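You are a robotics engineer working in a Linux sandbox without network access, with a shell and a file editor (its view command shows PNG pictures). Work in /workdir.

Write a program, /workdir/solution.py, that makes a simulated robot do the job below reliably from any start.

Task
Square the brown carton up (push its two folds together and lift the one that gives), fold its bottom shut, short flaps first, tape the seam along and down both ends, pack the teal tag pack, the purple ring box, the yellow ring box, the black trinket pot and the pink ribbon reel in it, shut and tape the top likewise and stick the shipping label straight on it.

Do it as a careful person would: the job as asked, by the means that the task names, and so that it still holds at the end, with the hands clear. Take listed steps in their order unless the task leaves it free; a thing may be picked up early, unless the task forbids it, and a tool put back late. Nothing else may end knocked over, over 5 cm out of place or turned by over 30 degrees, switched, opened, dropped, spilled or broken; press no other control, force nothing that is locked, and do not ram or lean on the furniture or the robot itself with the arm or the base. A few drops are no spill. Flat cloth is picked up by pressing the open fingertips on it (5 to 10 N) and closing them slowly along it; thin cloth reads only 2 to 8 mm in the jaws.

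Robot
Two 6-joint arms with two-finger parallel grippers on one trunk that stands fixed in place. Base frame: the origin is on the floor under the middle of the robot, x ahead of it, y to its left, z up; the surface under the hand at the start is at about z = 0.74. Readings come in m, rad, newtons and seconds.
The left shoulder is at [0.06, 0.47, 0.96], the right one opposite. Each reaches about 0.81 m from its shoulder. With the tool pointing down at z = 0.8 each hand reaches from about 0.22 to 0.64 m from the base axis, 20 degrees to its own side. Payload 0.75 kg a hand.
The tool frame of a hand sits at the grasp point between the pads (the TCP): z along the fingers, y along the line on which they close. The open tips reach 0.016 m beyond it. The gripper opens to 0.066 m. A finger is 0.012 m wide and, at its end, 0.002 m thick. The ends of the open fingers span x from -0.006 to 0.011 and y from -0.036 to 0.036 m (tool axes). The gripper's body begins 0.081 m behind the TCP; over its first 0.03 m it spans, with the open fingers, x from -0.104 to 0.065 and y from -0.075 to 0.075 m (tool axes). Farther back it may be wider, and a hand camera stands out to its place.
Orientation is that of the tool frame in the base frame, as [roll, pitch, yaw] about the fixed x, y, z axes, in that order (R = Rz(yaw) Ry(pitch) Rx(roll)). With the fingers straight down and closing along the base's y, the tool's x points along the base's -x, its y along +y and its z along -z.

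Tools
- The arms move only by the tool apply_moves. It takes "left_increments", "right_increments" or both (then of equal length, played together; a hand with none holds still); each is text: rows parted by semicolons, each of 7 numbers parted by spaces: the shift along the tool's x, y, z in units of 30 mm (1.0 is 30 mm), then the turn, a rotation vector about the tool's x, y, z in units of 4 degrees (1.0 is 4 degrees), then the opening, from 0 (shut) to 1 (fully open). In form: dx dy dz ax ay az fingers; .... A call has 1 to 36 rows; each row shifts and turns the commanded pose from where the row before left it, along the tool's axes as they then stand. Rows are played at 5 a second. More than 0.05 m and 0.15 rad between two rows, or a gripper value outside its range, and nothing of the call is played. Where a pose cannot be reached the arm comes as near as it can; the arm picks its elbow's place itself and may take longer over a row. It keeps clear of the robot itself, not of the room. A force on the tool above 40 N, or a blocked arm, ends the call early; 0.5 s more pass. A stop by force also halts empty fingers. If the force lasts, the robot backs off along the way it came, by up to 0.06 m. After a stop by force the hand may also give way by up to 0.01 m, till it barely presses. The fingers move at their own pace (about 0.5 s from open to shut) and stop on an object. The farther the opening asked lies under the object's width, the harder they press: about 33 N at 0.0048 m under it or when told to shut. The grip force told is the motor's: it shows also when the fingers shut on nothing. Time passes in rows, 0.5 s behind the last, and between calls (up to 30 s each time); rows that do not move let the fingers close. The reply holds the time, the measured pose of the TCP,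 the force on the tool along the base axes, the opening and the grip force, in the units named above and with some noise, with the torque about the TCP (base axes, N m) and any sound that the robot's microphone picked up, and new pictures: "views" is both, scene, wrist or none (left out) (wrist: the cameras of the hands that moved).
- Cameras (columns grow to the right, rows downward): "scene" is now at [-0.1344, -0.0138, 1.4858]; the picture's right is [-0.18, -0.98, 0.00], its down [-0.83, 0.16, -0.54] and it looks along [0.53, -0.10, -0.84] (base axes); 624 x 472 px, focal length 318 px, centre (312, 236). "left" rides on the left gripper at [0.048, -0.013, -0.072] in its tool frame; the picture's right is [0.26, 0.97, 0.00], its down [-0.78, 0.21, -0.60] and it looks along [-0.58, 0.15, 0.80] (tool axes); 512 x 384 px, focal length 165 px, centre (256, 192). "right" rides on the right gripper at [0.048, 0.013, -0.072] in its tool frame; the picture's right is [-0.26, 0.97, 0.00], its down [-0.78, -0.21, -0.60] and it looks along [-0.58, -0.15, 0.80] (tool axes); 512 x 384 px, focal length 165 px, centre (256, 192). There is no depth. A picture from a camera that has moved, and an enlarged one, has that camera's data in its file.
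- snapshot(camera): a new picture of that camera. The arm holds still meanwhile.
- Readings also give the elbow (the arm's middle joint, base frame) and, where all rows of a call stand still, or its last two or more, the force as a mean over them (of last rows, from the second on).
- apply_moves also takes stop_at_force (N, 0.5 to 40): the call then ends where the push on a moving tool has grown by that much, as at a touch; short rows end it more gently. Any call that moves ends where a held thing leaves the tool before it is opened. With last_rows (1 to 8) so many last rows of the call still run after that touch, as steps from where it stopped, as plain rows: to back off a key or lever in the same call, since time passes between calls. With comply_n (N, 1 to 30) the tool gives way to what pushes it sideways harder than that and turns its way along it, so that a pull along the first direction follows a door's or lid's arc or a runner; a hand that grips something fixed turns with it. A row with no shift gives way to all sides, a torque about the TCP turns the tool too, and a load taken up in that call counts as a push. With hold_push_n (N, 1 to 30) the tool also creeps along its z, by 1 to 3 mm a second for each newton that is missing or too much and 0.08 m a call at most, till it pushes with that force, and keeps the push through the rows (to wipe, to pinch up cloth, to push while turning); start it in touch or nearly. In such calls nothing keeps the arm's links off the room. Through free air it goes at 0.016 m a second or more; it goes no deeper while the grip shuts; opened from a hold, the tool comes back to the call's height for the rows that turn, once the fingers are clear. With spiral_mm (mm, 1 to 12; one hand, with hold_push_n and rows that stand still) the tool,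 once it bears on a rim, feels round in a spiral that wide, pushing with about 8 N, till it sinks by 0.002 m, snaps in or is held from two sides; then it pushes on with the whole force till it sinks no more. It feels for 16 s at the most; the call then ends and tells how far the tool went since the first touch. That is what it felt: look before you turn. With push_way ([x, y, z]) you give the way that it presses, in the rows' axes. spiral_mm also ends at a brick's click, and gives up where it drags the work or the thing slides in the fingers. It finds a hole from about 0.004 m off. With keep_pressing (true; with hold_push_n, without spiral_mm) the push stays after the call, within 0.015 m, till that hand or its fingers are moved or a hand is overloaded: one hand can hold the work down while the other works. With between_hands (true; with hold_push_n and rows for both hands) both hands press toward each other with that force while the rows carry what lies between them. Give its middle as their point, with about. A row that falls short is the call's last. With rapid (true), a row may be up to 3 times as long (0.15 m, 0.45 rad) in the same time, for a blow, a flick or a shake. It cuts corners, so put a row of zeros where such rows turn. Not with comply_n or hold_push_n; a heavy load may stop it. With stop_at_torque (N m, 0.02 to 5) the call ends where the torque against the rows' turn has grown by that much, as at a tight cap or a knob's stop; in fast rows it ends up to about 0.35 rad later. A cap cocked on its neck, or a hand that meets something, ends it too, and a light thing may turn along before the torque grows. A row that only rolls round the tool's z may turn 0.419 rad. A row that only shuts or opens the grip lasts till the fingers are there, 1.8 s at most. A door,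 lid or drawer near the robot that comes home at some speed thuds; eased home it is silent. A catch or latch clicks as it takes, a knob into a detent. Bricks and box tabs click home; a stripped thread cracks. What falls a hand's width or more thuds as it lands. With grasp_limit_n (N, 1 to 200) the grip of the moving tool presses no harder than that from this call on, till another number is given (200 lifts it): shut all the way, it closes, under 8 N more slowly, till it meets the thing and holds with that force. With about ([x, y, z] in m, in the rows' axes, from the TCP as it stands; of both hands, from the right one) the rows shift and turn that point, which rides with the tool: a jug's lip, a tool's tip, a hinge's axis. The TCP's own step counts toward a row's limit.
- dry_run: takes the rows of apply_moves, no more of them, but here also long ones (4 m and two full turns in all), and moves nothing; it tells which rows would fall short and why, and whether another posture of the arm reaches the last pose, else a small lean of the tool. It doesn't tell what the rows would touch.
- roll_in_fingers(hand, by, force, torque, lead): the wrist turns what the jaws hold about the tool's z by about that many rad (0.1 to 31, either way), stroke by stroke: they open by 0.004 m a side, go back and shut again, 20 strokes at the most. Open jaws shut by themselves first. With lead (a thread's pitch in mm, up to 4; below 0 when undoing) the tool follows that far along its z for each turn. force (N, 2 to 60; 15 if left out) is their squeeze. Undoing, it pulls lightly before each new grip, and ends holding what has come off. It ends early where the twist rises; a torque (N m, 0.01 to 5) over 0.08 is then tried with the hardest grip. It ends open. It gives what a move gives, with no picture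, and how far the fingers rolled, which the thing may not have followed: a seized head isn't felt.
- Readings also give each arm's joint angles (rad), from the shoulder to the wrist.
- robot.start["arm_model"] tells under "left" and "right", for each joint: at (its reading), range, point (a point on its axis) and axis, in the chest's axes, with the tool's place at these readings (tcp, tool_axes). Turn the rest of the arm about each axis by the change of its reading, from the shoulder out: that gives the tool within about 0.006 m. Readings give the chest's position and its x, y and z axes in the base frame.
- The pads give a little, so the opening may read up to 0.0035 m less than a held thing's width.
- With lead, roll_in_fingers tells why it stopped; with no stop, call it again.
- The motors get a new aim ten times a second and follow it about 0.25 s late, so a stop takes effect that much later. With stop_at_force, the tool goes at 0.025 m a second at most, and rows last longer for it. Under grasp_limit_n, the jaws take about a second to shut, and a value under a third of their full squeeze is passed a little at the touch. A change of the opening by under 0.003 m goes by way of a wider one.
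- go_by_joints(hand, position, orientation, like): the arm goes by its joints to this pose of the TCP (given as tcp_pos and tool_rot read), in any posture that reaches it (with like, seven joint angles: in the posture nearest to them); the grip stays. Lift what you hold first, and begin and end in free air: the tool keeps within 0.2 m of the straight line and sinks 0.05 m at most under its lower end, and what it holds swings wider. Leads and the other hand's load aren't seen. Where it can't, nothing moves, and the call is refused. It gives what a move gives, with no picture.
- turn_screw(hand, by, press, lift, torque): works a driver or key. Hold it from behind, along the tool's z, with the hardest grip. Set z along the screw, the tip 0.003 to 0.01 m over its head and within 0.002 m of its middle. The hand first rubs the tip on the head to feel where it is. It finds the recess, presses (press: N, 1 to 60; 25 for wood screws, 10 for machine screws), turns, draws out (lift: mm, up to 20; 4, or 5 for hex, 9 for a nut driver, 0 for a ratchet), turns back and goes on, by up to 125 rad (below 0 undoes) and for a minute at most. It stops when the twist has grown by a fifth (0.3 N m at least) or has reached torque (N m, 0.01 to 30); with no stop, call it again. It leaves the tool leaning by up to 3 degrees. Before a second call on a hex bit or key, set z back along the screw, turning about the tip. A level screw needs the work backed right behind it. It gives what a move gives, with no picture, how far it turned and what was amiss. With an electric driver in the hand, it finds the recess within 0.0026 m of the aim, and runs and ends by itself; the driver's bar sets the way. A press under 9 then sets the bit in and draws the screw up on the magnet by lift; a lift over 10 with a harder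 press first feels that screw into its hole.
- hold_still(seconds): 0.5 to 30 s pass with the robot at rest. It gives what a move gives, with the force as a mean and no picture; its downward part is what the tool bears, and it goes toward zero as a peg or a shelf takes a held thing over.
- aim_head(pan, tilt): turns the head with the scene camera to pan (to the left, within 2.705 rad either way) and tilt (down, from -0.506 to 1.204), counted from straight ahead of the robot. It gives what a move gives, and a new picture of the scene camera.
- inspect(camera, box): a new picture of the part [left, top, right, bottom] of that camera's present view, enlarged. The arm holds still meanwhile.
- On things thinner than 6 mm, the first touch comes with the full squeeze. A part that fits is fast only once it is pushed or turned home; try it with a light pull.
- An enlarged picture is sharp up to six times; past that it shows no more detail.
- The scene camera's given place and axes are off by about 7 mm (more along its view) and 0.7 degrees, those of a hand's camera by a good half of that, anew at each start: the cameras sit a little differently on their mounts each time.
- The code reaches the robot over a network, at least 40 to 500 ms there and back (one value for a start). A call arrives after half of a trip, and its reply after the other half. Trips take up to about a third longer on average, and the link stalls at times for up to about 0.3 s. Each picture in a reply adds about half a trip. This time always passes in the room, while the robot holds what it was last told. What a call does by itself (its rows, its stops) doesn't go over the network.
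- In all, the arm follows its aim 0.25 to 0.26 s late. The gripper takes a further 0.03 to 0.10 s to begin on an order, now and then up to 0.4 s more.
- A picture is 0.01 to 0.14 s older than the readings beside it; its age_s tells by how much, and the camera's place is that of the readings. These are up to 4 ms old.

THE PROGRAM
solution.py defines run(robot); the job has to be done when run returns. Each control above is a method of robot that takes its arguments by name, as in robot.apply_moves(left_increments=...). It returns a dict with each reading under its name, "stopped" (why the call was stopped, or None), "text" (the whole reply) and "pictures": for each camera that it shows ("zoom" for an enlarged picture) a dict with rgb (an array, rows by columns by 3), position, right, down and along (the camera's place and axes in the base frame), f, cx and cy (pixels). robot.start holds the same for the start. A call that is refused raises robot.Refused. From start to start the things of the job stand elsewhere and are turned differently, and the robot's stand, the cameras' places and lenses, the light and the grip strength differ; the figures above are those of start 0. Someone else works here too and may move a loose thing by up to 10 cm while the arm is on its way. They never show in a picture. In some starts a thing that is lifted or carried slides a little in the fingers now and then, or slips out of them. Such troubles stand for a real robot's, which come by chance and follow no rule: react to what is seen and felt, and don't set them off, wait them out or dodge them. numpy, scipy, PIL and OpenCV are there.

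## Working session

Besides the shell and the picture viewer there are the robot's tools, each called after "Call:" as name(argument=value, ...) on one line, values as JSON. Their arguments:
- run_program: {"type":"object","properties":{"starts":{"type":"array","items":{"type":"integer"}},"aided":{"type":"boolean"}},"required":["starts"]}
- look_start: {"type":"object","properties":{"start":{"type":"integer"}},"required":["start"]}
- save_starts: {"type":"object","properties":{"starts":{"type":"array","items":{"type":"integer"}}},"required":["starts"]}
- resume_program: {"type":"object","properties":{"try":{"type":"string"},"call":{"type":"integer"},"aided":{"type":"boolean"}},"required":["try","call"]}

Start 0 reads:
time: 0.0
left_tcp_pos: [0.3362, 0.1099, 1.0064]
left_tool_rot: [3.124, -0.014, 3.14]
left_ft_force: [0.6, 0.9, -0.2]
left_moment: [0.0, -0.01, 0.01]
left_gripper_width: 0.0657
left_grasp_force: 0.1
left_joint angles: [0.916, 0.349, 0.0, 1.272, 0.0, 1.541, 0.915]
left_elbow: [0.1523, 0.3432, 1.2223]
right_tcp_pos: [0.369, -0.1957, 1.0215]
right_tool_rot: [-3.13, -0.016, -3.136]
right_ft_force: [-0.7, 0.7, 0.5]
right_moment: [-0.01, 0.02, 0.01]
right_gripper_width: 0.0659
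right_grasp_force: 0.0
right_joint angles: [0.726, 0.199, 0.0, 1.442, 0.0, 1.52, 0.721]
right_elbow: [0.1471, -0.3929, 1.2404]
chest position: [-0.0001, -0.0002, 0.96]
chest axes: [[1.0, 0.0004, 0.0], [-0.0004, 1.0, 0.0], [0.0, 0.0, 1.0]]
head pan, tilt: [-0.185, 1.002]
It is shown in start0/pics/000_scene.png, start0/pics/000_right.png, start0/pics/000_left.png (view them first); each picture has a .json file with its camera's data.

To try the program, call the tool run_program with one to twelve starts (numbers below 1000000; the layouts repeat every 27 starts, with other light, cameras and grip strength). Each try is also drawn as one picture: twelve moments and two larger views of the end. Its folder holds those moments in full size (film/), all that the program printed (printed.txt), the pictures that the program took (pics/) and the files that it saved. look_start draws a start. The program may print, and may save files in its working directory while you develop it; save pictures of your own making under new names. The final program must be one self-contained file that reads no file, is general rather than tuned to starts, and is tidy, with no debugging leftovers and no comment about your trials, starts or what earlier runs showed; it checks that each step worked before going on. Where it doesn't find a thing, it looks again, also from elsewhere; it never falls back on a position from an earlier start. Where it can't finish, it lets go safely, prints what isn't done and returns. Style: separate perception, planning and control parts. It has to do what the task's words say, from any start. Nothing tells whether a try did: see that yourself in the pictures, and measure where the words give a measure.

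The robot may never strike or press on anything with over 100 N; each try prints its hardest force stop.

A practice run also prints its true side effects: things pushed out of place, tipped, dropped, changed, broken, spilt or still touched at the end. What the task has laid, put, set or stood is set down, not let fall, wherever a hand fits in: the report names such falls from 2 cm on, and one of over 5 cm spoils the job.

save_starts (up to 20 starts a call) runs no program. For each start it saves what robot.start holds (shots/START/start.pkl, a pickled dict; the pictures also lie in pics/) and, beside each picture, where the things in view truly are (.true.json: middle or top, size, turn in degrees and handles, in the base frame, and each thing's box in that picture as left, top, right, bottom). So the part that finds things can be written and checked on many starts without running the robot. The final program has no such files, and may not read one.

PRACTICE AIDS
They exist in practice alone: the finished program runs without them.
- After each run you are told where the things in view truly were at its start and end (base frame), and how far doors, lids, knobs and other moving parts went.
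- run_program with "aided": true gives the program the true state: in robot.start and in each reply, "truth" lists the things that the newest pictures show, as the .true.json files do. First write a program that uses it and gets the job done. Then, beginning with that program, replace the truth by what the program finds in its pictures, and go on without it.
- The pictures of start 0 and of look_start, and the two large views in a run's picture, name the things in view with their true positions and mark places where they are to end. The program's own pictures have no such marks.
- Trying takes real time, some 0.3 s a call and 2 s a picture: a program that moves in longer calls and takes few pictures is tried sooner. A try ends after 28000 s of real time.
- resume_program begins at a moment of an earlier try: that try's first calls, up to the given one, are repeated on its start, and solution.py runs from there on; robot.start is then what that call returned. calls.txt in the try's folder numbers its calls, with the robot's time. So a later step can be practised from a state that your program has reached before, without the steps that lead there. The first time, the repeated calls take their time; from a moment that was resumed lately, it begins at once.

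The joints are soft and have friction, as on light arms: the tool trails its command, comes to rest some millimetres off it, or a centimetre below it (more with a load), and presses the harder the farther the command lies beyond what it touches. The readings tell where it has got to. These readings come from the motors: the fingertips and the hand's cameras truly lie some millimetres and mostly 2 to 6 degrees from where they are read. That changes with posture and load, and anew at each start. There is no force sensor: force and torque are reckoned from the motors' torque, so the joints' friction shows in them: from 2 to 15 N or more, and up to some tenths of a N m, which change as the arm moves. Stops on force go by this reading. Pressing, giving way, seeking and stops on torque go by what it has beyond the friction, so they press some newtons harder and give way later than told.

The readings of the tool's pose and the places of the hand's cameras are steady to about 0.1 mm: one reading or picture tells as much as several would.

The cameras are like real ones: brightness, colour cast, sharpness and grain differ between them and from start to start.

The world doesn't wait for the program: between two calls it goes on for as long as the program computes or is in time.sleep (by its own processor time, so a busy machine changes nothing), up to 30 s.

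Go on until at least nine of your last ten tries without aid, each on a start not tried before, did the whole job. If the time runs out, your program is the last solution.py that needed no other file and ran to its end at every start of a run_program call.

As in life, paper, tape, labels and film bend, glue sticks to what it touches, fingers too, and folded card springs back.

```bash
cd /workdir; ls -laR . | head -50; cat start0/pics/*.json; nproc; free -g; python3 --version
```

```text
.:
total 16
drwxr-xr-x  4 agent agent 4096 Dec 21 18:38 .
drwxr-xr-x 22 root  root  4096 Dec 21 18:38 ..
drwxr-xr-x  2 agent agent 4096 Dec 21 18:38 pics
drwxr-xr-x  3 agent agent 4096 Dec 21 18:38 start0

./pics:
total 8
drwxr-xr-x 2 agent agent 4096 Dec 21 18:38 .
drwxr-xr-x 4 agent agent 4096 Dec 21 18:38 ..

./start0:
total 12
drwxr-xr-x 3 agent agent 4096 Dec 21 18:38 .
drwxr-xr-x 4 agent agent 4096 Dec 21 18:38 ..
drwxr-xr-x 2 agent agent 4096 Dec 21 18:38 pics

./start0/pics:
total 928
drwxr-xr-x 2 agent agent   4096 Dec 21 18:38 .
drwxr-xr-x 3 agent agent   4096 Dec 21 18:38 ..
-rw-r--r-- 1 agent agent    194 Jan  1  1970 000_left.json
-rw-r--r-- 1 agent agent 279614 Jan  1  1970 000_left.png
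-rw-r--r-- 1 agent agent    199 Jan  1  1970 000_right.json
-rw-r--r-- 1 agent agent 271660 Jan  1  1970 000_right.png
-rw-r--r-- 1 agent agent    201 Jan  1  1970 000_scene.json
-rw-r--r-- 1 agent agent 369552 Jan  1  1970 000_scene.png
{"position": [0.288, 0.0947, 1.0803], "right": [-0.2544, 0.967, 0.019], "down": [0.7838, 0.1946, 0.5898], "along": [0.5667, 0.165, -0.8073], "f": 165.0, "cx": 256.0, "cy": 192.0, "age_s": 0.053}{"position": [0.322, -0.1813, 1.0945], "right": [0.2507, 0.9679, -0.0172], "down": [0.7857, -0.193, 0.5878], "along": [0.5655, -0.1609, -0.8089], "f": 165.0, "cx": 256.0, "cy": 192.0, "age_s": 0.034}{"position": [-0.1344, -0.0138, 1.4858], "right": [-0.1844, -0.9828, 0.0], "down": [-0.8282, 0.1554, -0.5384], "along": [0.5292, -0.0993, -0.8427], "f": 317.6, "cx": 312.0, "cy": 236.0, "age_s": 0.039}2
               total        used        free      shared  buff/cache   available
Mem:               3           0           3           0           0           3
Swap:              0           0           0
Python 3.13.15
```

View /workdir/start0/pics/000_scene.png

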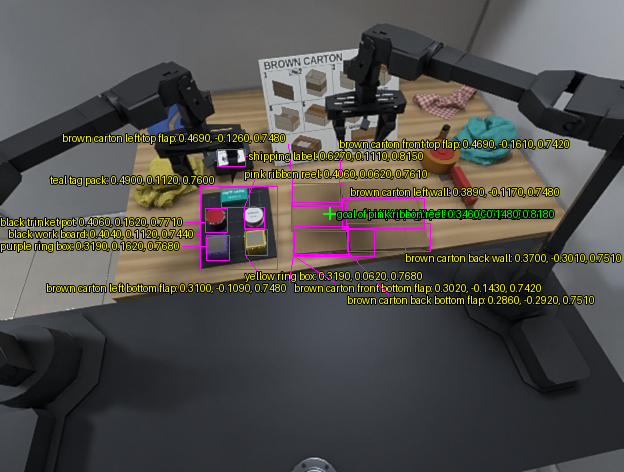

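View /workdir/start0/pics/000_left.png

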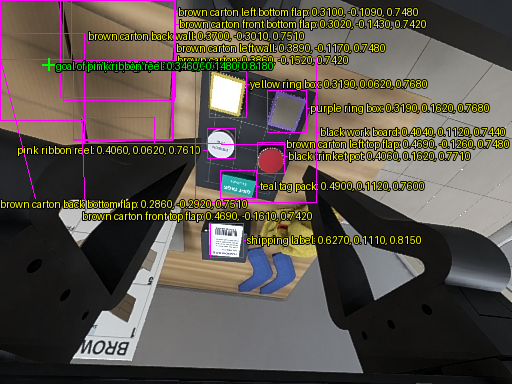

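View /workdir/start0/pics/000_right.png

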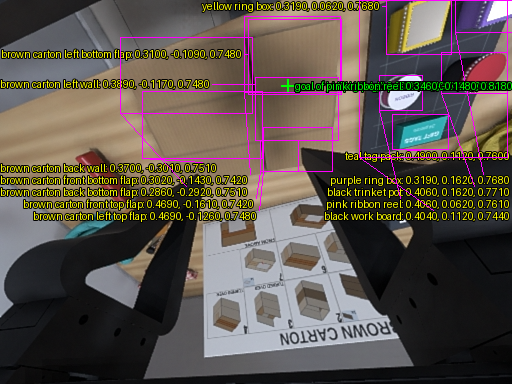

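Call:
save_starts(starts=[0,1,2,3,4,5,6,7,8,9,10,11,12,13])

```text
shots/0: start.pkl, pics/000_scene.true.json, pics/000_right.true.json, pics/000_left.true.json
shots/1: start.pkl, pics/000_scene.true.json, pics/000_right.true.json, pics/000_left.true.json
shots/2: start.pkl, pics/000_scene.true.json, pics/000_right.true.json, pics/000_left.true.json
shots/3: start.pkl, pics/000_scene.true.json, pics/000_right.true.json, pics/000_left.true.json
shots/4: start.pkl, pics/000_scene.true.json, pics/000_right.true.json, pics/000_left.true.json
shots/5: start.pkl, pics/000_scene.true.json, pics/000_right.true.json, pics/000_left.true.json
shots/6: start.pkl, pics/000_scene.true.json, pics/000_right.true.json, pics/000_left.true.json
shots/7: start.pkl, pics/000_scene.true.json, pics/000_right.true.json, pics/000_left.true.json
shots/8: start.pkl, pics/000_scene.true.json, pics/000_right.true.json, pics/000_left.true.json
shots/9: start.pkl, pics/000_scene.true.json, pics/000_right.true.json, pics/000_left.true.json
shots/10: start.pkl, pics/000_scene.true.json, pics/000_right.true.json, pics/000_left.true.json
shots/11: start.pkl, pics/000_scene.true.json, pics/000_right.true.json, pics/000_left.true.json
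shots/12: start.pkl, pics/000_scene.true.json, pics/000_right.true.json, pics/000_left.true.json
shots/13: start.pkl, pics/000_scene.true.json, pics/000_right.true.json, pics/000_left.true.json
```

Call:
look_start(start=1)

```text
time: 0.0
left_tcp_pos: [0.3188, 0.1542, 1.0376]
left_tool_rot: [3.124, -0.014, 3.14]
left_ft_force: [-1.1, -1.0, -0.2]
left_moment: [-0.01, 0.01, -0.01]
left_gripper_width: 0.0661
left_grasp_force: 0.0
left_joint angles: [0.885, 0.182, 0.0, 1.412, 0.0, 1.569, 0.881]
left_elbow: [0.1303, 0.3799, 1.2447]
right_tcp_pos: [0.3389, -0.099, 1.017]
right_tool_rot: [-3.126, -0.012, -3.136]
right_ft_force: [0.2, 0.2, 0.1]
right_moment: [0.02, 0.02, 0.0]
right_gripper_width: 0.0661
right_grasp_force: 0.0
right_joint angles: [0.925, 0.386, 0.0, 1.182, 0.002, 1.595, 0.92]
right_elbow: [0.1592, -0.337, 1.2154]
chest position: [-0.0001, 0.0, 0.9601]
chest axes: [[1.0, 0.0004, 0.0], [-0.0004, 1.0, 0.0], [0.0, 0.0, 1.0]]
head pan, tilt: [0.145, 0.785]
pictures: runs/002_start1/pics/000_scene.png, runs/002_start1/pics/000_right.png, runs/002_start1/pics/000_left.png
```

```bash
cd /workdir; ls shots/0 shots/0/pics; python3 -c "
import json,pickle
d=json.load(open('shots/0/pics/000_scene.true.json'))
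print(type(d))
for k in (d if isinstance(d,list) else d.items()): print(k)
s=pickle.load(open('shots/0/start.pkl','rb'))
for k,v in s.items():
    if k!='pictures': print(k,v)
"; pip list 2>/dev/null
```

```text
shots/0:
pics
start.pkl

shots/0/pics:
000_left.json
000_left.png
000_left.true.json
000_right.json
000_right.png
000_right.true.json
000_scene.json
000_scene.png
000_scene.true.json
<class 'dict'>
('time_s', 0.0)
('things', [{'name': 'brown carton', 'centre': [0.386, -0.152, 0.742], 'size': [0.22, 0.091, 0.004], 'yaw': -96.0, 'tilt': 0, 'foot_top_z': [0.74, 0.743]}, {'name': 'teal tag pack', 'centre': [0.49, 0.112, 0.76], 'size': [0.075, 0.045, 0.024], 'yaw': -90.0, 'tilt': 0, 'foot_top_z': [0.748, 0.772], 'box': [221, 187, 249, 207]}, {'name': 'brown carton inside', 'top': [0.346, -0.148, 0.818], 'size': [0.208, 0.138], 'yaw': -96.0}, {'name': 'purple ring box', 'centre': [0.319, 0.162, 0.768], 'size': [0.051, 0.051, 0.04], 'yaw': -90.0, 'tilt': 0, 'foot_top_z': [0.748, 0.788], 'box': [206, 235, 229, 260]}, {'name': 'yellow ring box', 'centre': [0.319, 0.062, 0.768], 'size': [0.051, 0.051, 0.04], 'yaw': -90.0, 'tilt': 0, 'foot_top_z': [0.748, 0.788], 'box': [245, 229, 267, 255]}, {'name': 'black trinket pot', 'centre': [0.406, 0.162, 0.771], 'size': [0.049, 0.049, 0.046], 'yaw': -90.0, 'tilt': 0, 'foot_top_z': [0.748, 0.794], 'box': [205, 208, 227, 232]}, {'name': 'pink ribbon reel', 'centre': [0.406, 0.062, 0.761], 'size': [0.052, 0.052, 0.026], 'yaw': -90.0, 'tilt': 0, 'foot_top_z': [0.748, 0.774], 'box': [244, 207, 264, 228]}, {'name': 'shipping label', 'centre': [0.627, 0.111, 0.815], 'size': [0.076, 0.114, 0.0], 'yaw': -84.0, 'tilt': 0, 'foot_top_z': [0.814, 0.816], 'box': [217, 149, 245, 166]}, {'name': 'black work board', 'centre': [0.404, 0.112, 0.744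], 'size': [0.2, 0.25, 0.008], 'yaw': -90.0, 'tilt': 0, 'foot_top_z': [0.74, 0.748], 'box': [200, 186, 277, 269]}, {'name': 'brown carton left wall', 'centre': [0.389, -0.117, 0.748], 'moves': 'turns', 'axis': [-0.99, 0.11, 0.0], 'pivot': [0.381, -0.192, 0.749], 'now': 2.0, 'shut_open': [90.0, 0.0], 'box': [291, 202, 346, 231]}, {'name': 'brown carton back wall', 'centre': [0.37, -0.301, 0.751], 'moves': 'turns', 'axis': [-0.99, 0.11, 0.0], 'pivot': [0.358, -0.411, 0.749], 'now': 178.0, 'shut_open': [90.0, 0.0], 'box': [342, 198, 424, 228]}, {'name': 'brown carton front bottom flap', 'centre': [0.302, -0.143, 0.742], 'handles': [[0.276, -0.105, 0.742]], 'moves': 'turns', 'axis': [0.11, 0.99, 0.0], 'pivot': [0.34, -0.147, 0.742], 'now': 0.0, 'shut_open': [90.0, 0.0], 'box': [294, 229, 374, 256]}, {'name': 'brown carton left bottom flap', 'centre': [0.31, -0.109, 0.748], 'handles': [[0.278, -0.129, 0.749]], 'moves': 'turns', 'axis': [-0.11, -0.99, 0.03], 'pivot': [0.348, -0.113, 0.748], 'now': 0.0, 'shut_open': [90.0, 0.0], 'box': [293, 226, 348, 254]}, {'name': 'brown carton back bottom flap', 'centre': [0.286, -0.292, 0.751], 'handles': [[0.253, -0.325, 0.751]], 'moves': 'turns', 'axis': [-0.11, -0.99, 0.0], 'pivot': [0.324, -0.296, 0.751], 'now': 0.0, 'shut_open': [90.0, 0.0], 'box': [347, 223, 430, 251]}, {'name': 'brown carton front top flap', 'centre': [0.469, -0.161, 0.742], 'handles': [[0.499, -0.164, 0.742]], 'moves': 'turns', 'axis': [-0.11, -0.99, 0.0], 'pivot': [0.431, -0.157, 0.742], 'now': 0.0, 'shut_open': [90.0, 0.0], 'box': [339, 184, 343, 202]}, {'name': 'brown carton left top flap', 'centre': [0.469, -0.126, 0.748], 'handles': [[0.498, -0.129, 0.748]], 'moves': 'turns', 'axis': [0.11, 0.99, -0.03], 'pivot': [0.431, -0.122, 0.748], 'now': 0.0, 'shut_open':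 [90.0, 0.0], 'box': [292, 183, 341, 206]}])
stopped None
text time: 0.0
left_tcp_pos: [0.3362, 0.1099, 1.0064]
left_tool_rot: [3.124, -0.014, 3.14]
left_ft_force: [0.6, 0.9, -0.2]
left_moment: [0.0, -0.01, 0.01]
left_gripper_width: 0.0657
left_grasp_force: 0.1
left_joint angles: [0.916, 0.349, 0.0, 1.272, 0.0, 1.541, 0.915]
left_elbow: [0.1523, 0.3432, 1.2223]
right_tcp_pos: [0.369, -0.1957, 1.0215]
right_tool_rot: [-3.13, -0.016, -3.136]
right_ft_force: [-0.7, 0.7, 0.5]
right_moment: [-0.01, 0.02, 0.01]
right_gripper_width: 0.0659
right_grasp_force: 0.0
right_joint angles: [0.726, 0.199, 0.0, 1.442, 0.0, 1.52, 0.721]
right_elbow: [0.1471, -0.3929, 1.2404]
chest position: [-0.0001, -0.0002, 0.96]
chest axes: [[1.0, 0.0004, 0.0], [-0.0004, 1.0, 0.0], [0.0, 0.0, 1.0]]
head pan, tilt: [-0.185, 1.002]
time 0.0
left_tcp_pos [0.3362, 0.1099, 1.0064]
left_tool_rot [3.124, -0.014, 3.14]
left_ft_force [0.6, 0.9, -0.2]
left_moment [0.0, -0.01, 0.01]
left_gripper_width 0.0657
left_grasp_force 0.1
left_joint angles [0.916, 0.349, 0.0, 1.272, 0.0, 1.541, 0.915]
left_elbow [0.1523, 0.3432, 1.2223]
right_tcp_pos [0.369, -0.1957, 1.0215]
right_tool_rot [-3.13, -0.016, -3.136]
right_ft_force [-0.7, 0.7, 0.5]
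right_moment [-0.01, 0.02, 0.01]
right_gripper_width 0.0659
right_grasp_force 0.0
right_joint angles [0.726, 0.199, 0.0, 1.442, 0.0, 1.52, 0.721]
right_elbow [0.1471, -0.3929, 1.2404]
chest position [-0.0001, -0.0002, 0.96]
chest axes [[1.0, 0.0004, 0.0], [-0.0004, 1.0, 0.0], [0.0, 0.0, 1.0]]
head pan, tilt [-0.185, 1.002]
arm_model {'left': {'at': [0.91647, 0.34889, 0.0, 1.27304, 0.0007, 1.542, 0.91385], 'range': [[-3.05433, 3.05433], [-1.81514, 1.22173], [0.0, 0.0], [0.03491, 3.10669], [-3.05433, 3.05433], [-1.8326, 2.19911], [-3.05433, 3.05433]], 'point': [[0.06, 0.47, -0.0481], [0.06, 0.47, 0.0], [0.06, 0.47, 0.0], [0.1565, 0.3442, 0.2616], [0.278, 0.1857, 0.2514], [0.3388, 0.1065, 0.2462], [0.3374, 0.1083, 0.1415]], 'axis': [[0.0, 0.0, -1.0], [0.7935, 0.6086, 0.0], [0.0, 0.0, 0.0], [0.7935, 0.6086, 0.0], [-0.6078, 0.7924, 0.0511], [0.7934, 0.6087, -0.0006], [0.0141, -0.0173, 0.9998]], 'slides': [False, False, False, False, False, False, False], 'tcp': [0.3361, 0.11, 0.0466], 'tool_axes': [[-0.9999, 0.0017, 0.0133], [0.0019, 0.9998, 0.0173], [-0.0133, 0.0173, -0.9998]]}, 'right': {'at': [0.72588, 0.19914, 0.0, 1.44199, 0.00087, 1.52105, 0.72012], 'range': [[-3.05433, 3.05433], [-1.81514, 1.22173], [0.0, 0.0], [0.03491, 3.10669], [-3.05433, 3.05433], [-1.8326, 2.19911], [-3.05433, 3.05433]], 'point': [[0.06, -0.47, -0.048], [0.06, -0.47, 0.0], [0.06, -0.47, 0.0], [0.148, -0.3919, 0.2823], [0.2973, -0.2595, 0.2682], [0.3719, -0.1932, 0.2612], [0.3702, -0.1946, 0.1565]], 'axis': [[0.0, 0.0, 1.0], [-0.6638, 0.7479, 0.0], [0.0, 0.0, 0.0], [-0.6638, 0.7479, 0.0], [0.7461, 0.6621, -0.0703], [-0.6637, 0.748, 0.0008], [-0.0159, -0.013, -0.9998]], 'slides': [False, False, False, False, False, False, False], 'tcp': [0.3688, -0.1958, 0.0615], 'tool_axes': [[-0.9999, -0.0047, 0.0152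], [-0.0049, 0.9999, -0.013], [-0.0151, -0.013, -0.9998]]}}
```

View /workdir/shots/0/pics/000_scene.png

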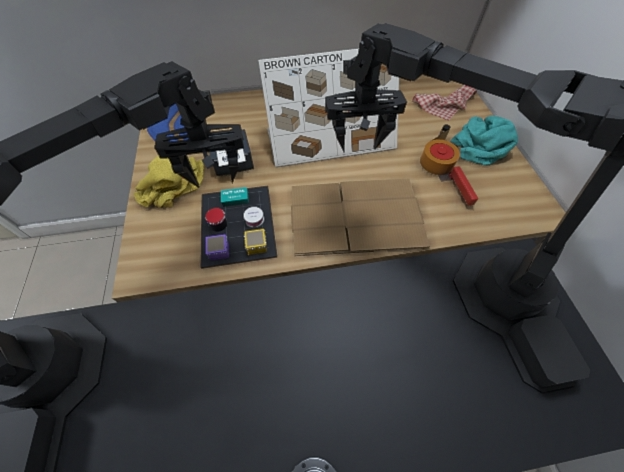

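View /workdir/runs/002_start1/pics/000_scene.png

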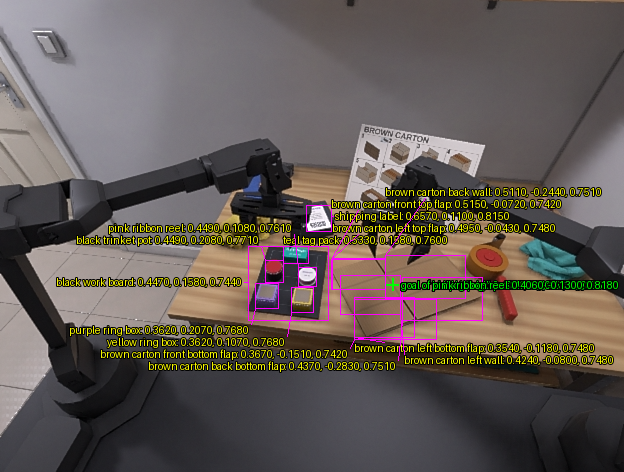

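```bash
cd /workdir; cat > solution.py <<'EOF'
import numpy as np
def run(robot):
    print([m for m in dir(robot) if not m.startswith('_')])
    print(robot.start.get('truth'))
    r=robot.go_by_joints(hand='right',position=[0.25,-0.35,1.10],orientation=[3.1416,0,3.1416])
    print(r['text'])
    r=robot.go_by_joints(hand='left',position=[0.25,0.35,1.10],orientation=[3.1416,0,3.1416])
    r=robot.aim_head(pan=-0.1,tilt=0.8)
    print(r['text'])
    print(r.keys())
    for box in ([230,110,400,240],[230,110,320,180],[300,110,390,180],[230,165,320,235],[300,165,390,235],[420,180,540,280],[200,180,300,255],[200,240,330,340],[290,220,470,340]):
        r=robot.inspect(camera='scene',box=box)
        print(r['text'])
        print({k:(v if k!='rgb' else v.shape) for k,v in r['pictures']['zoom'].items()})
EOF
```

```text
(no output)
```

Call:
run_program(starts=[0], aided=true)

```text
start 0: the program ran to its end; ended at 6 s after 12 calls; force stops 0; side effects: none; picture: runs/003_start0/film.png
truly, at the start (base frame, m): brown carton middle [0.386, -0.152, 0.742], turned -96.0 degrees; teal tag pack middle [0.49, 0.112, 0.76], turned -90.0 degrees; brown carton inside top [0.346, -0.148, 0.818], turned -96.0 degrees; purple ring box middle [0.319, 0.162, 0.768], turned -90.0 degrees; yellow ring box middle [0.319, 0.062, 0.768], turned -90.0 degrees; black trinket pot middle [0.406, 0.162, 0.771], turned -90.0 degrees; pink ribbon reel middle [0.406, 0.062, 0.761], turned -90.0 degrees; shipping label middle [0.627, 0.111, 0.815], turned -84.0 degrees; black work board middle [0.404, 0.112, 0.744], turned -90.0 degrees; brown carton left wall middle [0.389, -0.117, 0.748], turned to 2.0 degrees (shut 90.0, open 0.0); brown carton back wall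 middle [0.37, -0.301, 0.751], turned to 178.0 degrees (shut 90.0, open 0.0); brown carton front bottom flap middle [0.302, -0.143, 0.742], turned to 0.0 degrees (shut 90.0, open 0.0); brown carton left bottom flap middle [0.31, -0.109, 0.748], turned to 0.0 degrees (shut 90.0, open 0.0); brown carton back bottom flap middle [0.286, -0.292, 0.751], turned to 0.0 degrees (shut 90.0, open 0.0); brown carton front top flap middle [0.469, -0.161, 0.742], turned to 0.0 degrees (shut 90.0, open 0.0); brown carton left top flap middle [0.469, -0.126, 0.748], turned to 0.0 degrees (shut 90.0, open 0.0)
truly, at the end (base frame, m): brown carton middle [0.386, -0.152, 0.742], turned -96.0 degrees; teal tag pack middle [0.49, 0.112, 0.76], turned -90.0 degrees; brown carton inside top [0.346, -0.148, 0.818], turned -96.0 degrees; purple ring box middle [0.319, 0.162, 0.768], turned -90.0 degrees; yellow ring box middle [0.319, 0.062, 0.768], turned -90.0 degrees; black trinket pot middle [0.406, 0.162, 0.771], turned -90.0 degrees; pink ribbon reel middle [0.406, 0.062, 0.761], turned -90.0 degrees; shipping label middle [0.627, 0.111, 0.815], turned -84.0 degrees; brown carton back bottom flap middle [0.286, -0.292, 0.751], turned to 0.0 degrees (shut 90.0, open 0.0); brown carton back wall middle [0.37, -0.301, 0.751], turned to 178.0 degrees (shut 90.0, open 0.0); brown carton back top flap middle [0.453, -0.31, 0.751], turned to 0.0 degrees (shut 90.0, open 0.0); brown carton front bottom flap middle [0.302, -0.143, 0.742], turned to 0.0 degrees (shut 90.0, open 0.0); brown carton left bottom flap middle [0.31, -0.109, 0.748], turned to 0.0 degrees (shut 90.0, open 0.0); brown carton left wall middle [0.389, -0.117, 0.748], turned to 2.0 degrees (shut 90.0, open 0.0)
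truly, parts that move: brown carton left wall turns from 90 (shut) to 0 (open) degrees: 2 at the start, 2 to 2 on the way, 2 at the end; brown carton back wall turns from 90 (shut) to 0 (open) degrees: 178 at the start, 178 to 178 on the way, 178 at the end; brown carton front bottom flap turns from 90 (shut) to 0 (open) degrees: 0 at the start, 0 to 0 on the way, 0 at the end; brown carton left bottom flap turns from 90 (shut) to 0 (open) degrees: 0 at the start, 0 to 0 on the way, 0 at the end; brown carton back bottom flap turns from 90 (shut) to 0 (open) degrees: 0 at the start, 0 to 0 on the way, 0 at the end; brown carton front top flap turns from 90 (shut) to 0 (open) degrees: 0 at the start, 0 to 0 on the way, 0 at the end; brown carton left top flap turns from 90 (shut) to 0 (open) degrees: 0 at the start, 0 to 0 on the way, 0 at the end; brown carton back top flap turns from 90 (shut) to 0 (open) degrees: 0 at the start, 0 to 0 on the way, 0 at the end
301.1, 'cy': 457.5, 'age_s': 0.037, 'rgb': (472, 624, 3)}
6.74 times; it has an f, cx and cy of its own
{'position': array([-0.1212, -0.0086,  1.5019]), 'right': array([-0.0998, -0.995 ,  0.    ]), 'down': array([-0.7144,  0.0716, -0.696 ]), 'along': array([ 0.6925, -0.0694, -0.718 ]), 'f': 2141.9, 'cx': 561.5, 'cy': 849.6, 'age_s': 0.043, 'rgb': (472, 624, 3)}
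6.74 times; it has an f, cx and cy of its own
{'position': array([-0.1212, -0.0086,  1.5019]), 'right': array([-0.0998, -0.995 ,  0.    ]), 'down': array([-0.7144,  0.0716, -0.696 ]), 'along': array([ 0.6925, -0.0694, -0.718 ]), 'f': 2141.9, 'cx': 89.5, 'cy': 849.6, 'age_s': 0.04, 'rgb': (472, 624, 3)}
6.74 times; it has an f, cx and cy of its own
{'position': array([-0.1212, -0.0086,  1.5019]), 'right': array([-0.0997, -0.995 ,  0.    ]), 'down': array([-0.7144,  0.0716, -0.696 ]), 'along': array([ 0.6925, -0.0694, -0.718 ]), 'f': 2141.9, 'cx': 561.5, 'cy': 478.7, 'age_s': 0.037, 'rgb': (472, 624, 3)}
6.74 times; it has an f, cx and cy of its own
{'position': array([-0.1212, -0.0086,  1.5019]), 'right': array([-0.0997, -0.995 ,  0.    ]), 'down': array([-0.7144,  0.0716, -0.696 ]), 'along': array([ 0.6925, -0.0694, -0.718 ]), 'f': 2141.9, 'cx': 89.5, 'cy': 478.7, 'age_s': 0.043, 'rgb': (472, 624, 3)}
4.72 times; it has an f, cx and cy of its own
{'position': array([-0.1212, -0.0086,  1.5019]), 'right': array([-0.0997, -0.995 ,  0.    ]), 'down': array([-0.7144,  0.0716, -0.696 ]), 'along': array([ 0.6925, -0.0694, -0.718 ]), 'f': 1499.3, 'cx': -481.0, 'cy': 264.3, 'age_s': 0.04, 'rgb': (472, 624, 3)}
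6.24 times; it has an f, cx and cy of its own
{'position': array([-0.1212, -0.0086,  1.5019]), 'right': array([-0.0997, -0.995 ,  0.    ]), 'down': array([-0.7144,  0.0716, -0.696 ]), 'along': array([ 0.6925, -0.0694, -0.718 ]), 'f': 1982.1, 'cx': 698.9, 'cy': 351.4, 'age_s': 0.023, 'rgb': (472, 624, 3)}
4.72 times; it has an f, cx and cy of its own
{'position': array([-0.1212, -0.0086,  1.5019]), 'right': array([-0.0997, -0.995 ,  0.    ]), 'down': array([-0.7144,  0.0716, -0.696 ]), 'along': array([ 0.6925, -0.0694, -0.718 ]), 'f': 1499.3, 'cx': 533.8, 'cy': -18.9, 'age_s': 0.053, 'rgb': (472, 624, 3)}
3.47 times; it has an f, cx and cy of its own
{'position': array([-0.1212, -0.0086,  1.5019]), 'right': array([-0.0997, -0.995 ,  0.    ]), 'down': array([-0.7144,  0.0716, -0.696 ]), 'along': array([ 0.6925, -0.0694, -0.718 ]), 'f': 1101.2, 'cx': 76.3, 'cy': 83.5, 'age_s': 0.05, 'rgb': (472, 624, 3)}
```

```bash
cd /workdir; ls runs/003_start0 runs/003_start0/*/; head -c 6000 runs/003_start0/printed.txt; cat runs/003_start0/calls.txt
```

```text
runs/003_start0:
calls.txt
film
film.png
pics
printed.txt
solution.py

runs/003_start0/film/:
00_0s.png
01_0s.png
02_0s.png
03_4s.png
04_4s.png
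05_4s.png
06_4s.png
07_4s.png
08_4s.png
09_6s.png
10_6s.png
11_6s.png

runs/003_start0/pics/:
000_left.json
000_left.png
000_right.json
000_right.png
000_scene.json
000_scene.png
003_scene.json
003_scene.png
004_zoom.json
004_zoom.png
005_zoom.json
005_zoom.png
006_zoom.json
006_zoom.png
007_zoom.json
007_zoom.png
008_zoom.json
008_zoom.png
009_zoom.json
009_zoom.png
010_zoom.json
010_zoom.png
011_zoom.json
011_zoom.png
012_zoom.json
012_zoom.png
['Refused', 'start']
[{'name': 'brown carton', 'centre': [0.386, -0.152, 0.742], 'size': [0.22, 0.091, 0.004], 'yaw': -96.0, 'tilt': 0, 'foot_top_z': [0.74, 0.743]}, {'name': 'teal tag pack', 'centre': [0.49, 0.112, 0.76], 'size': [0.075, 0.045, 0.024], 'yaw': -90.0, 'tilt': 0, 'foot_top_z': [0.748, 0.772]}, {'name': 'brown carton inside', 'top': [0.346, -0.148, 0.818], 'size': [0.208, 0.138], 'yaw': -96.0}, {'name': 'purple ring box', 'centre': [0.319, 0.162, 0.768], 'size': [0.051, 0.051, 0.04], 'yaw': -90.0, 'tilt': 0, 'foot_top_z': [0.748, 0.788]}, {'name': 'yellow ring box', 'centre': [0.319, 0.062, 0.768], 'size': [0.051, 0.051, 0.04], 'yaw': -90.0, 'tilt': 0, 'foot_top_z': [0.748, 0.788]}, {'name': 'black trinket pot', 'centre': [0.406, 0.162, 0.771], 'size': [0.049, 0.049, 0.046], 'yaw': -90.0, 'tilt': 0, 'foot_top_z': [0.748, 0.794]}, {'name': 'pink ribbon reel', 'centre': [0.406, 0.062, 0.761], 'size': [0.052, 0.052, 0.026], 'yaw': -90.0, 'tilt': 0, 'foot_top_z': [0.748, 0.774]}, {'name': 'shipping label', 'centre': [0.627, 0.111, 0.815], 'size': [0.076, 0.114, 0.0], 'yaw': -84.0, 'tilt': 0, 'foot_top_z': [0.814, 0.816]}, {'name': 'black work board', 'centre': [0.404, 0.112, 0.744], 'size': [0.2, 0.25, 0.008], 'yaw': -90.0, 'tilt': 0, 'foot_top_z': [0.74, 0.748]}, {'name': 'brown carton left wall', 'centre': [0.389, -0.117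, 0.748], 'moves': 'turns', 'axis': [-0.99, 0.11, 0.0], 'pivot': [0.381, -0.192, 0.749], 'now': 2.0, 'shut_open': [90.0, 0.0]}, {'name': 'brown carton back wall', 'centre': [0.37, -0.301, 0.751], 'moves': 'turns', 'axis': [-0.99, 0.11, 0.0], 'pivot': [0.358, -0.411, 0.749], 'now': 178.0, 'shut_open': [90.0, 0.0]}, {'name': 'brown carton front bottom flap', 'centre': [0.302, -0.143, 0.742], 'handles': [[0.276, -0.105, 0.742]], 'moves': 'turns', 'axis': [0.11, 0.99, 0.0], 'pivot': [0.34, -0.147, 0.742], 'now': 0.0, 'shut_open': [90.0, 0.0]}, {'name': 'brown carton left bottom flap', 'centre': [0.31, -0.109, 0.748], 'handles': [[0.278, -0.129, 0.749]], 'moves': 'turns', 'axis': [-0.11, -0.99, 0.03], 'pivot': [0.348, -0.113, 0.748], 'now': 0.0, 'shut_open': [90.0, 0.0]}, {'name': 'brown carton back bottom flap', 'centre': [0.286, -0.292, 0.751], 'handles': [[0.253, -0.325, 0.751]], 'moves': 'turns', 'axis': [-0.11, -0.99, 0.0], 'pivot': [0.324, -0.296, 0.751], 'now': 0.0, 'shut_open': [90.0, 0.0]}, {'name': 'brown carton front top flap', 'centre': [0.469, -0.161, 0.742], 'handles': [[0.499, -0.164, 0.742]], 'moves': 'turns', 'axis': [-0.11, -0.99, 0.0], 'pivot': [0.431, -0.157, 0.742], 'now': 0.0, 'shut_open': [90.0, 0.0]}, {'name': 'brown carton left top flap', 'centre': [0.469, -0.126, 0.748], 'handles': [[0.498, -0.129, 0.748]], 'moves': 'turns', 'axis': [0.11, 0.99, -0.03], 'pivot': [0.431, -0.122, 0.748], 'now': 0.0, 'shut_open': [90.0, 0.0]}]
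time: 1.5
left_tcp_pos: [0.3361, 0.1097, 1.0064]
left_tool_rot: [3.124, -0.014, 3.14]
left_ft_force: [0.8, -0.2, 0.2]
left_moment: [-0.03, -0.04, 0.02]
left_gripper_width: 0.0657
left_grasp_force: 0.2
left_joint angles: [0.916, 0.349, 0.0, 1.272, 0.002, 1.543, 0.915]
left_elbow: [0.1523, 0.3432, 1.2223]
right_tcp_pos: [0.2514, -0.3472, 1.0971]
right_tool_rot: [-3.135, -0.007, -3.138]
right_ft_force: [0.8, 2.2, 1.1]
right_moment: [0.05, -0.01, -0.01]
right_gripper_width: 0.0659
right_grasp_force: 0.1
right_joint angles: [0.571, -0.421, 0.0, 1.862, -0.002, 1.71, 0.567]
right_elbow: [0.0025, -0.5071, 1.2559]
chest position: [-0.0001, -0.0002, 0.96]
chest axes: [[1.0, -0.0001, 0.0], [0.0001, 1.0, 0.0], [0.0, 0.0, 1.0]]
head pan, tilt: [-0.185, 1.002]
time: 4.4
left_tcp_pos: [0.2508, 0.3482, 1.0965]
left_tool_rot: [3.136, -0.011, 3.138]
left_ft_force: [2.5, -2.8, 1.9]
left_moment: [0.0, -0.04, 0.03]
left_gripper_width: 0.0657
left_grasp_force: 0.1
left_joint angles: [0.565, -0.424, 0.0, 1.868, 0.002, 1.71, 0.562]
left_elbow: [0.0037, 0.5059, 1.2599]
right_tcp_pos: [0.2504, -0.3477, 1.0969]
right_tool_rot: [-3.135, -0.009, -3.138]
right_ft_force: [1.9, 1.7, 1.7]
right_moment: [0.03, -0.07, -0.04]
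right_gripper_width: 0.0659
right_grasp_force: 0.0
right_joint angles: [0.571, -0.422, 0.0, 1.866, -0.002, 1.712, 0.565]
right_elbow: [0.0026, -0.5058, 1.2579]
chest position: [-0.0001, -0.0002, 0.96]
chest axes: [[1.0, 0.0, 0.0], [0.0, 1.0, 0.0], [0.0, 0.0, 1.0]]
head pan, tilt: [-0.099, 0.801]
dict_keys(['stopped', 'text', 'time', 'left_tcp_pos', 'left_tool_rot', 'left_ft_force', 'left_moment', 'left_gripper_width', 'left_grasp_force', 'left_joint angles', 'left_elbow', 'right_tcp_pos', 'right_tool_rot', 'right_ft_force', 'right_moment', 'right_gripper_width', 'right_grasp_force', 'right_joint angles', 'right_elbow', 'chest position', 'chest axes', 'head pan, tilt', 'truth', 'pictures'])
3.63 times; it has an f, cx and cy of its own
{'position': array([-0.1212, -0.0086,  1.5019]), 'right': array([-0.0998, -0.995 ,  0.    ]), 'down': array([-0.7145,  0.0716, -0.696 ]), 'along': array([ 0.6925, -0.0694, -0.718 ]), 'f': 1153.3, 'cx': 301.1, 'cy': 457.5, 'age_s': 0.037, 'rgb': (472, 624, 3)}
6.74 times; it has an f, cx and cy of its own
{'position': array([-0.1212, -0.0086,  1.5019]), 'right': array([-0.0998, -0.995 ,  0.    ]), 'down': array([-0.7144,  0.0716, -0.696 ]), 'along': array([ 0.6925, -0.0694, -0.718 ]), 'f': 2141.9, 'cx': 561.5, 'cy': 849.6, 'age_s': 0.043, 'rgb': (472, 624, 3)}
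6.74 times; it has an f, cx and cy of its own
{'position': array([-0.1212, -0.0086,  1.5019]), 'right': array([-0.0998, -0.995 ,  0.    ]), 'down': array([-0.7144,  0.0716, -0.696 ]), 'along': array([ 0.6925, -0.0694, -0.718 ]), 'f': 2141.9, 'cx': 89.5, 'cy': 849.6, 'age_s': 0.04, 'rgb': (472, 624, 3)}
6.74 times; it has an f, cx and cy of its own
{'position': array([-0.1212, -0.0086,  1.5019]), 'right': array([-0.0997, -0.995 ,  0.    ]), 'down': array([-0.7144,  0.0716, -0.696 ]), 'along': array([ 0.6925, -0.0694, -0.718 ]), 'f': 2141.9, 'cx': 561.5, 'cy': 478.7, 'age_s': 0.037, 'rgb': (472, 624, 3)}
6.74 times; it has an f, cx and cy of its own
1 1.5 s go_by_joints
2 3.1 s go_by_joints
3 4.4 s aim_head
4 4.5 s inspect
5 4.6 s inspect
6 4.8 s inspect
7 4.9 s inspect
8 5.0 s inspect
9 5.2 s inspect
10 5.3 s inspect
11 5.5 s inspect
12 5.6 s inspect
```

View /workdir/runs/003_start0/film.png

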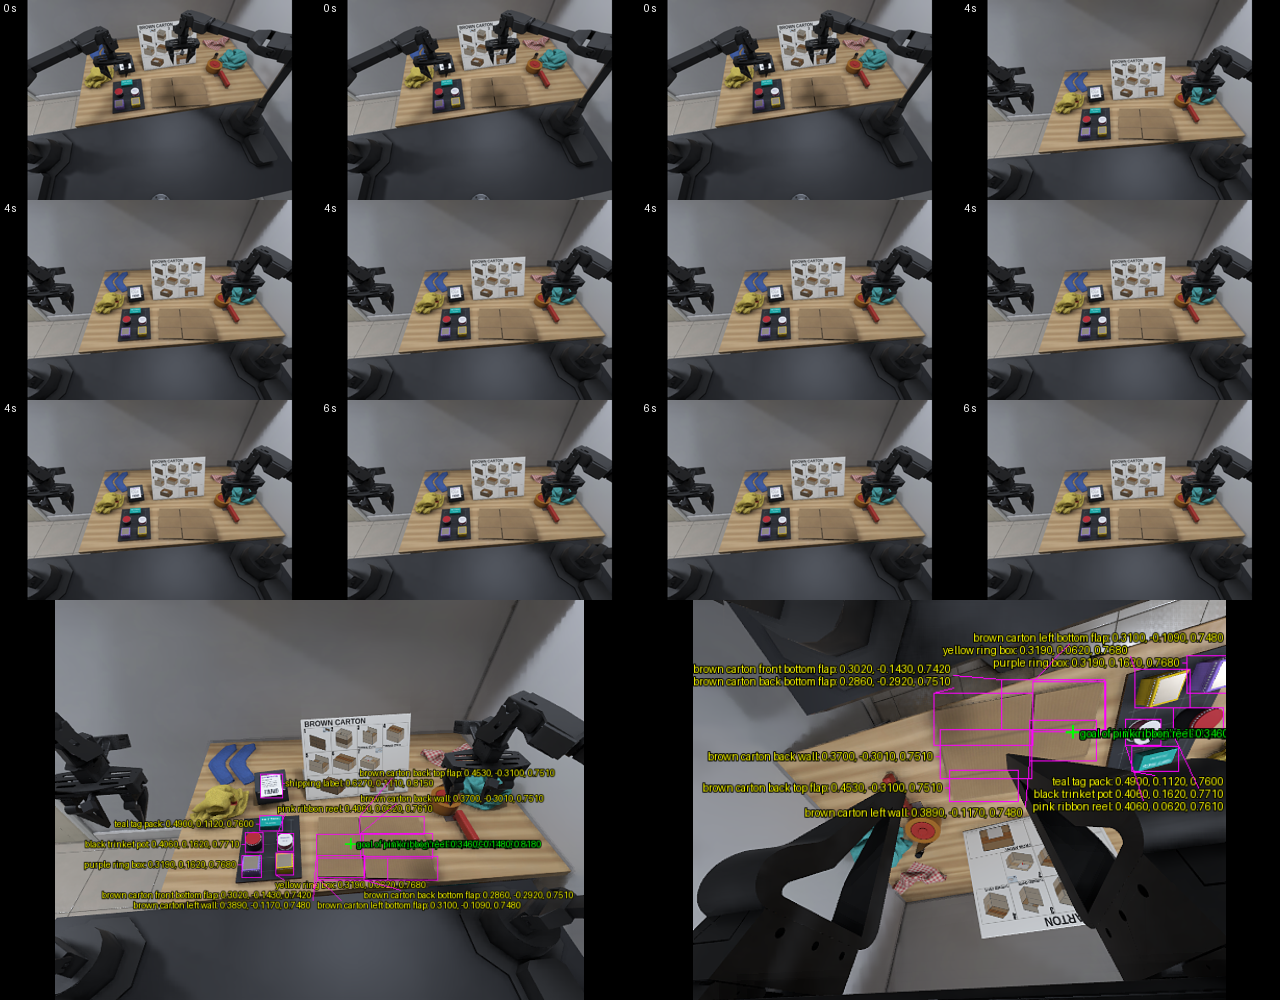

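```bash
cd /workdir; mkdir -p tmp; cat > mont.py <<'EOF'
#!/usr/bin/env python3
"""mont.py out cols scale files..."""
import sys
from PIL import Image, ImageDraw
def mont(out, cols, scale, files):
    ims=[Image.open(f).convert('RGB') for f in files]
    ims=[i.resize((int(i.width*scale),int(i.height*scale)),Image.LANCZOS) for i in ims]
    w=max(i.width for i in ims);h=max(i.height for i in ims)
    rows=(len(ims)+cols-1)//cols
    M=Image.new('RGB',(w*cols,h*rows))
    d=ImageDraw.Draw(M)
    for k,i in enumerate(ims):
        M.paste(i,((k%cols)*w,(k//cols)*h))
        n=files[k].split('/')
        lab=(n[-3][-10:]+'/' if len(n)>2 else '')+n[-1][:-4]
        d.rectangle([(k%cols)*w,(k//cols)*h,(k%cols)*w+6*len(lab)+4,(k//cols)*h+12],fill=(0,0,0))
        d.text(((k%cols)*w+2,(k//cols)*h),lab,fill=(255,255,0))
    M.save(out)
if __name__=='__main__':
    mont(sys.argv[1],int(sys.argv[2]),float(sys.argv[3]),sys.argv[4:])
EOF
chmod +x mont.py; P=runs/003_start0/pics; ./mont.py tmp/a.png 2 1 $P/004_zoom.png $P/009_zoom.png $P/010_zoom.png $P/012_zoom.png; ./mont.py tmp/b.png 2 1 $P/006_zoom.png $P/008_zoom.png $P/007_zoom.png $P/011_zoom.png
```

```text
(no output)
```

View /workdir/tmp/a.png

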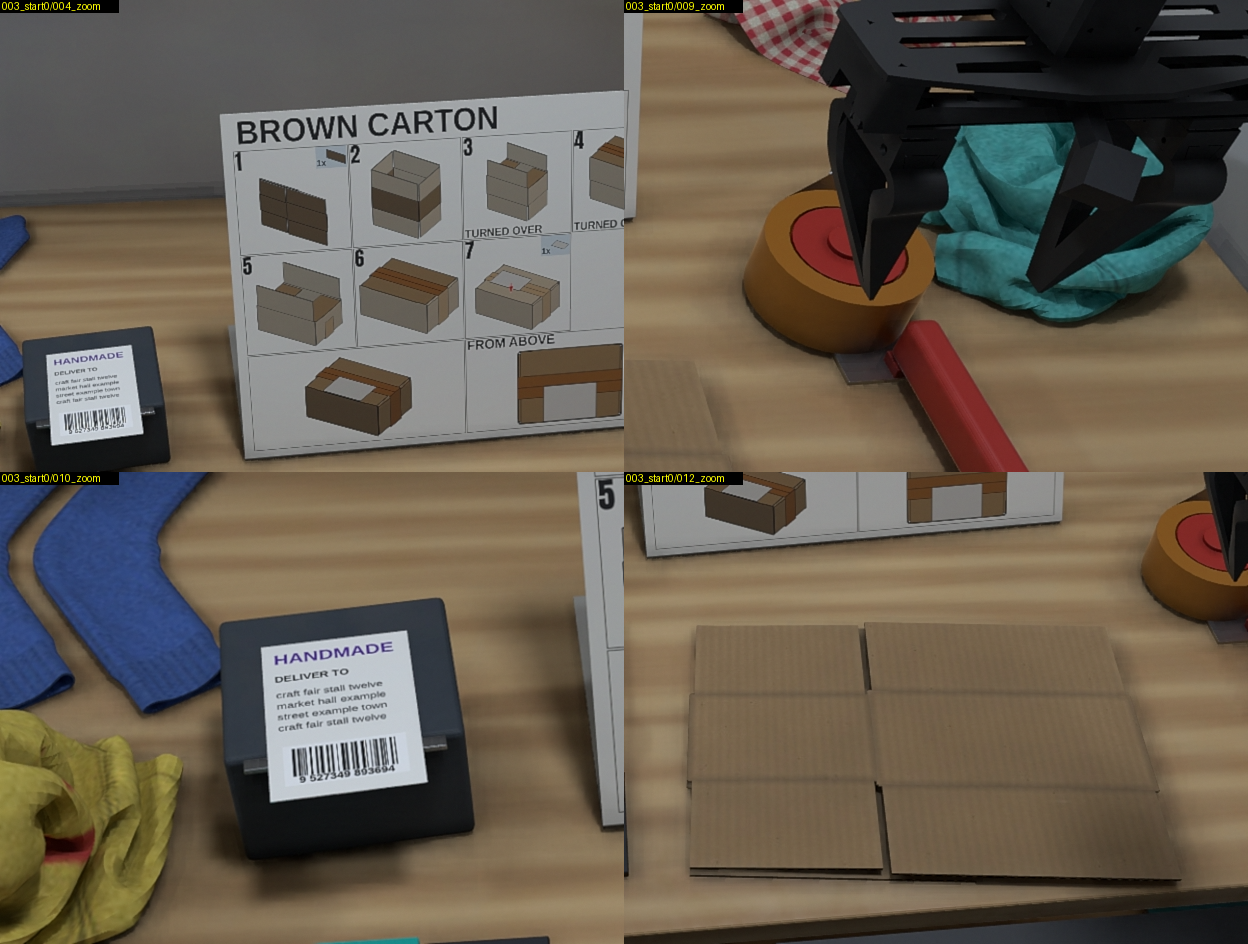

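View /workdir/tmp/b.png

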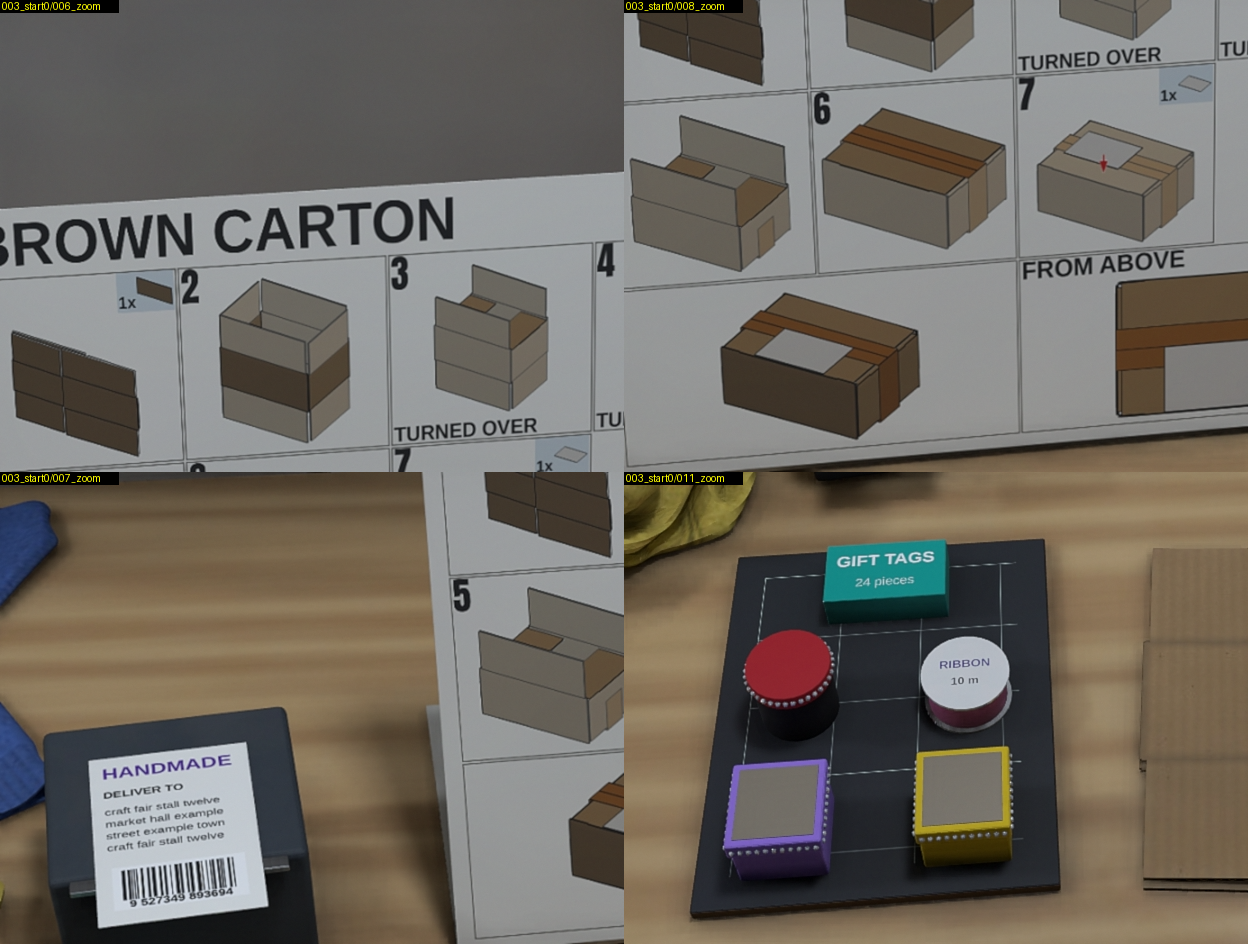

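```bash
cd /workdir; ./mont.py tmp/a.png 3 0.75 shots/{2,3,4,5,6,7,8,9,10,11,12,13}/pics/000_scene.png; cat > tr.py <<'EOF'
import json,sys,glob,pickle
for s in sys.argv[1:]:
    T={}
    for c in ('scene','left','right'):
        for t in json.load(open(f'shots/{s}/pics/000_{c}.true.json'))['things']: T.setdefault(t['name'],t)
    out=[]
    for n,t in T.items():
        if 'moves' in t: continue
        out.append(f"{n.split()[-2][:4]}{n.split()[-1][:5]} {t.get('centre',t.get('top'))} {t['size'] if s=='0' or True else ''} {t['yaw']}")
    print(s,'; '.join(out))
EOF
python3 - <<'EOF'
import json
for s in range(14):
    T={}
    for c in ('scene','left','right'):
        for t in json.load(open(f'/workdir/shots/{s}/pics/000_{c}.true.json'))['things']: T.setdefault(t['name'],t)
    f=lambda n:(T[n]['centre'][:3],T[n]['yaw']) if n in T else None
    print(s,'carton',f('brown carton'),T['brown carton']['size'],'board',f('black work board'),'label',f('shipping label'), [n for n in T if not n.startswith('brown') and n not in ('teal tag pack','purple ring box','yellow ring box','black trinket pot','pink ribbon reel','shipping label','black work board')])
EOF
```

```text
0 carton ([0.386, -0.152, 0.742], -96.0) [0.22, 0.091, 0.004] board ([0.404, 0.112, 0.744], -90.0) label ([0.627, 0.111, 0.815], -84.0) []
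1 carton ([0.441, -0.111, 0.742], -62.0) [0.22, 0.091, 0.004] board ([0.447, 0.158, 0.744], -90.0) label ([0.657, 0.11, 0.815], -68.0) []Traceback (most recent call last):
  File "<stdin>", line 7, in <module>
KeyError: 'brown carton'
```

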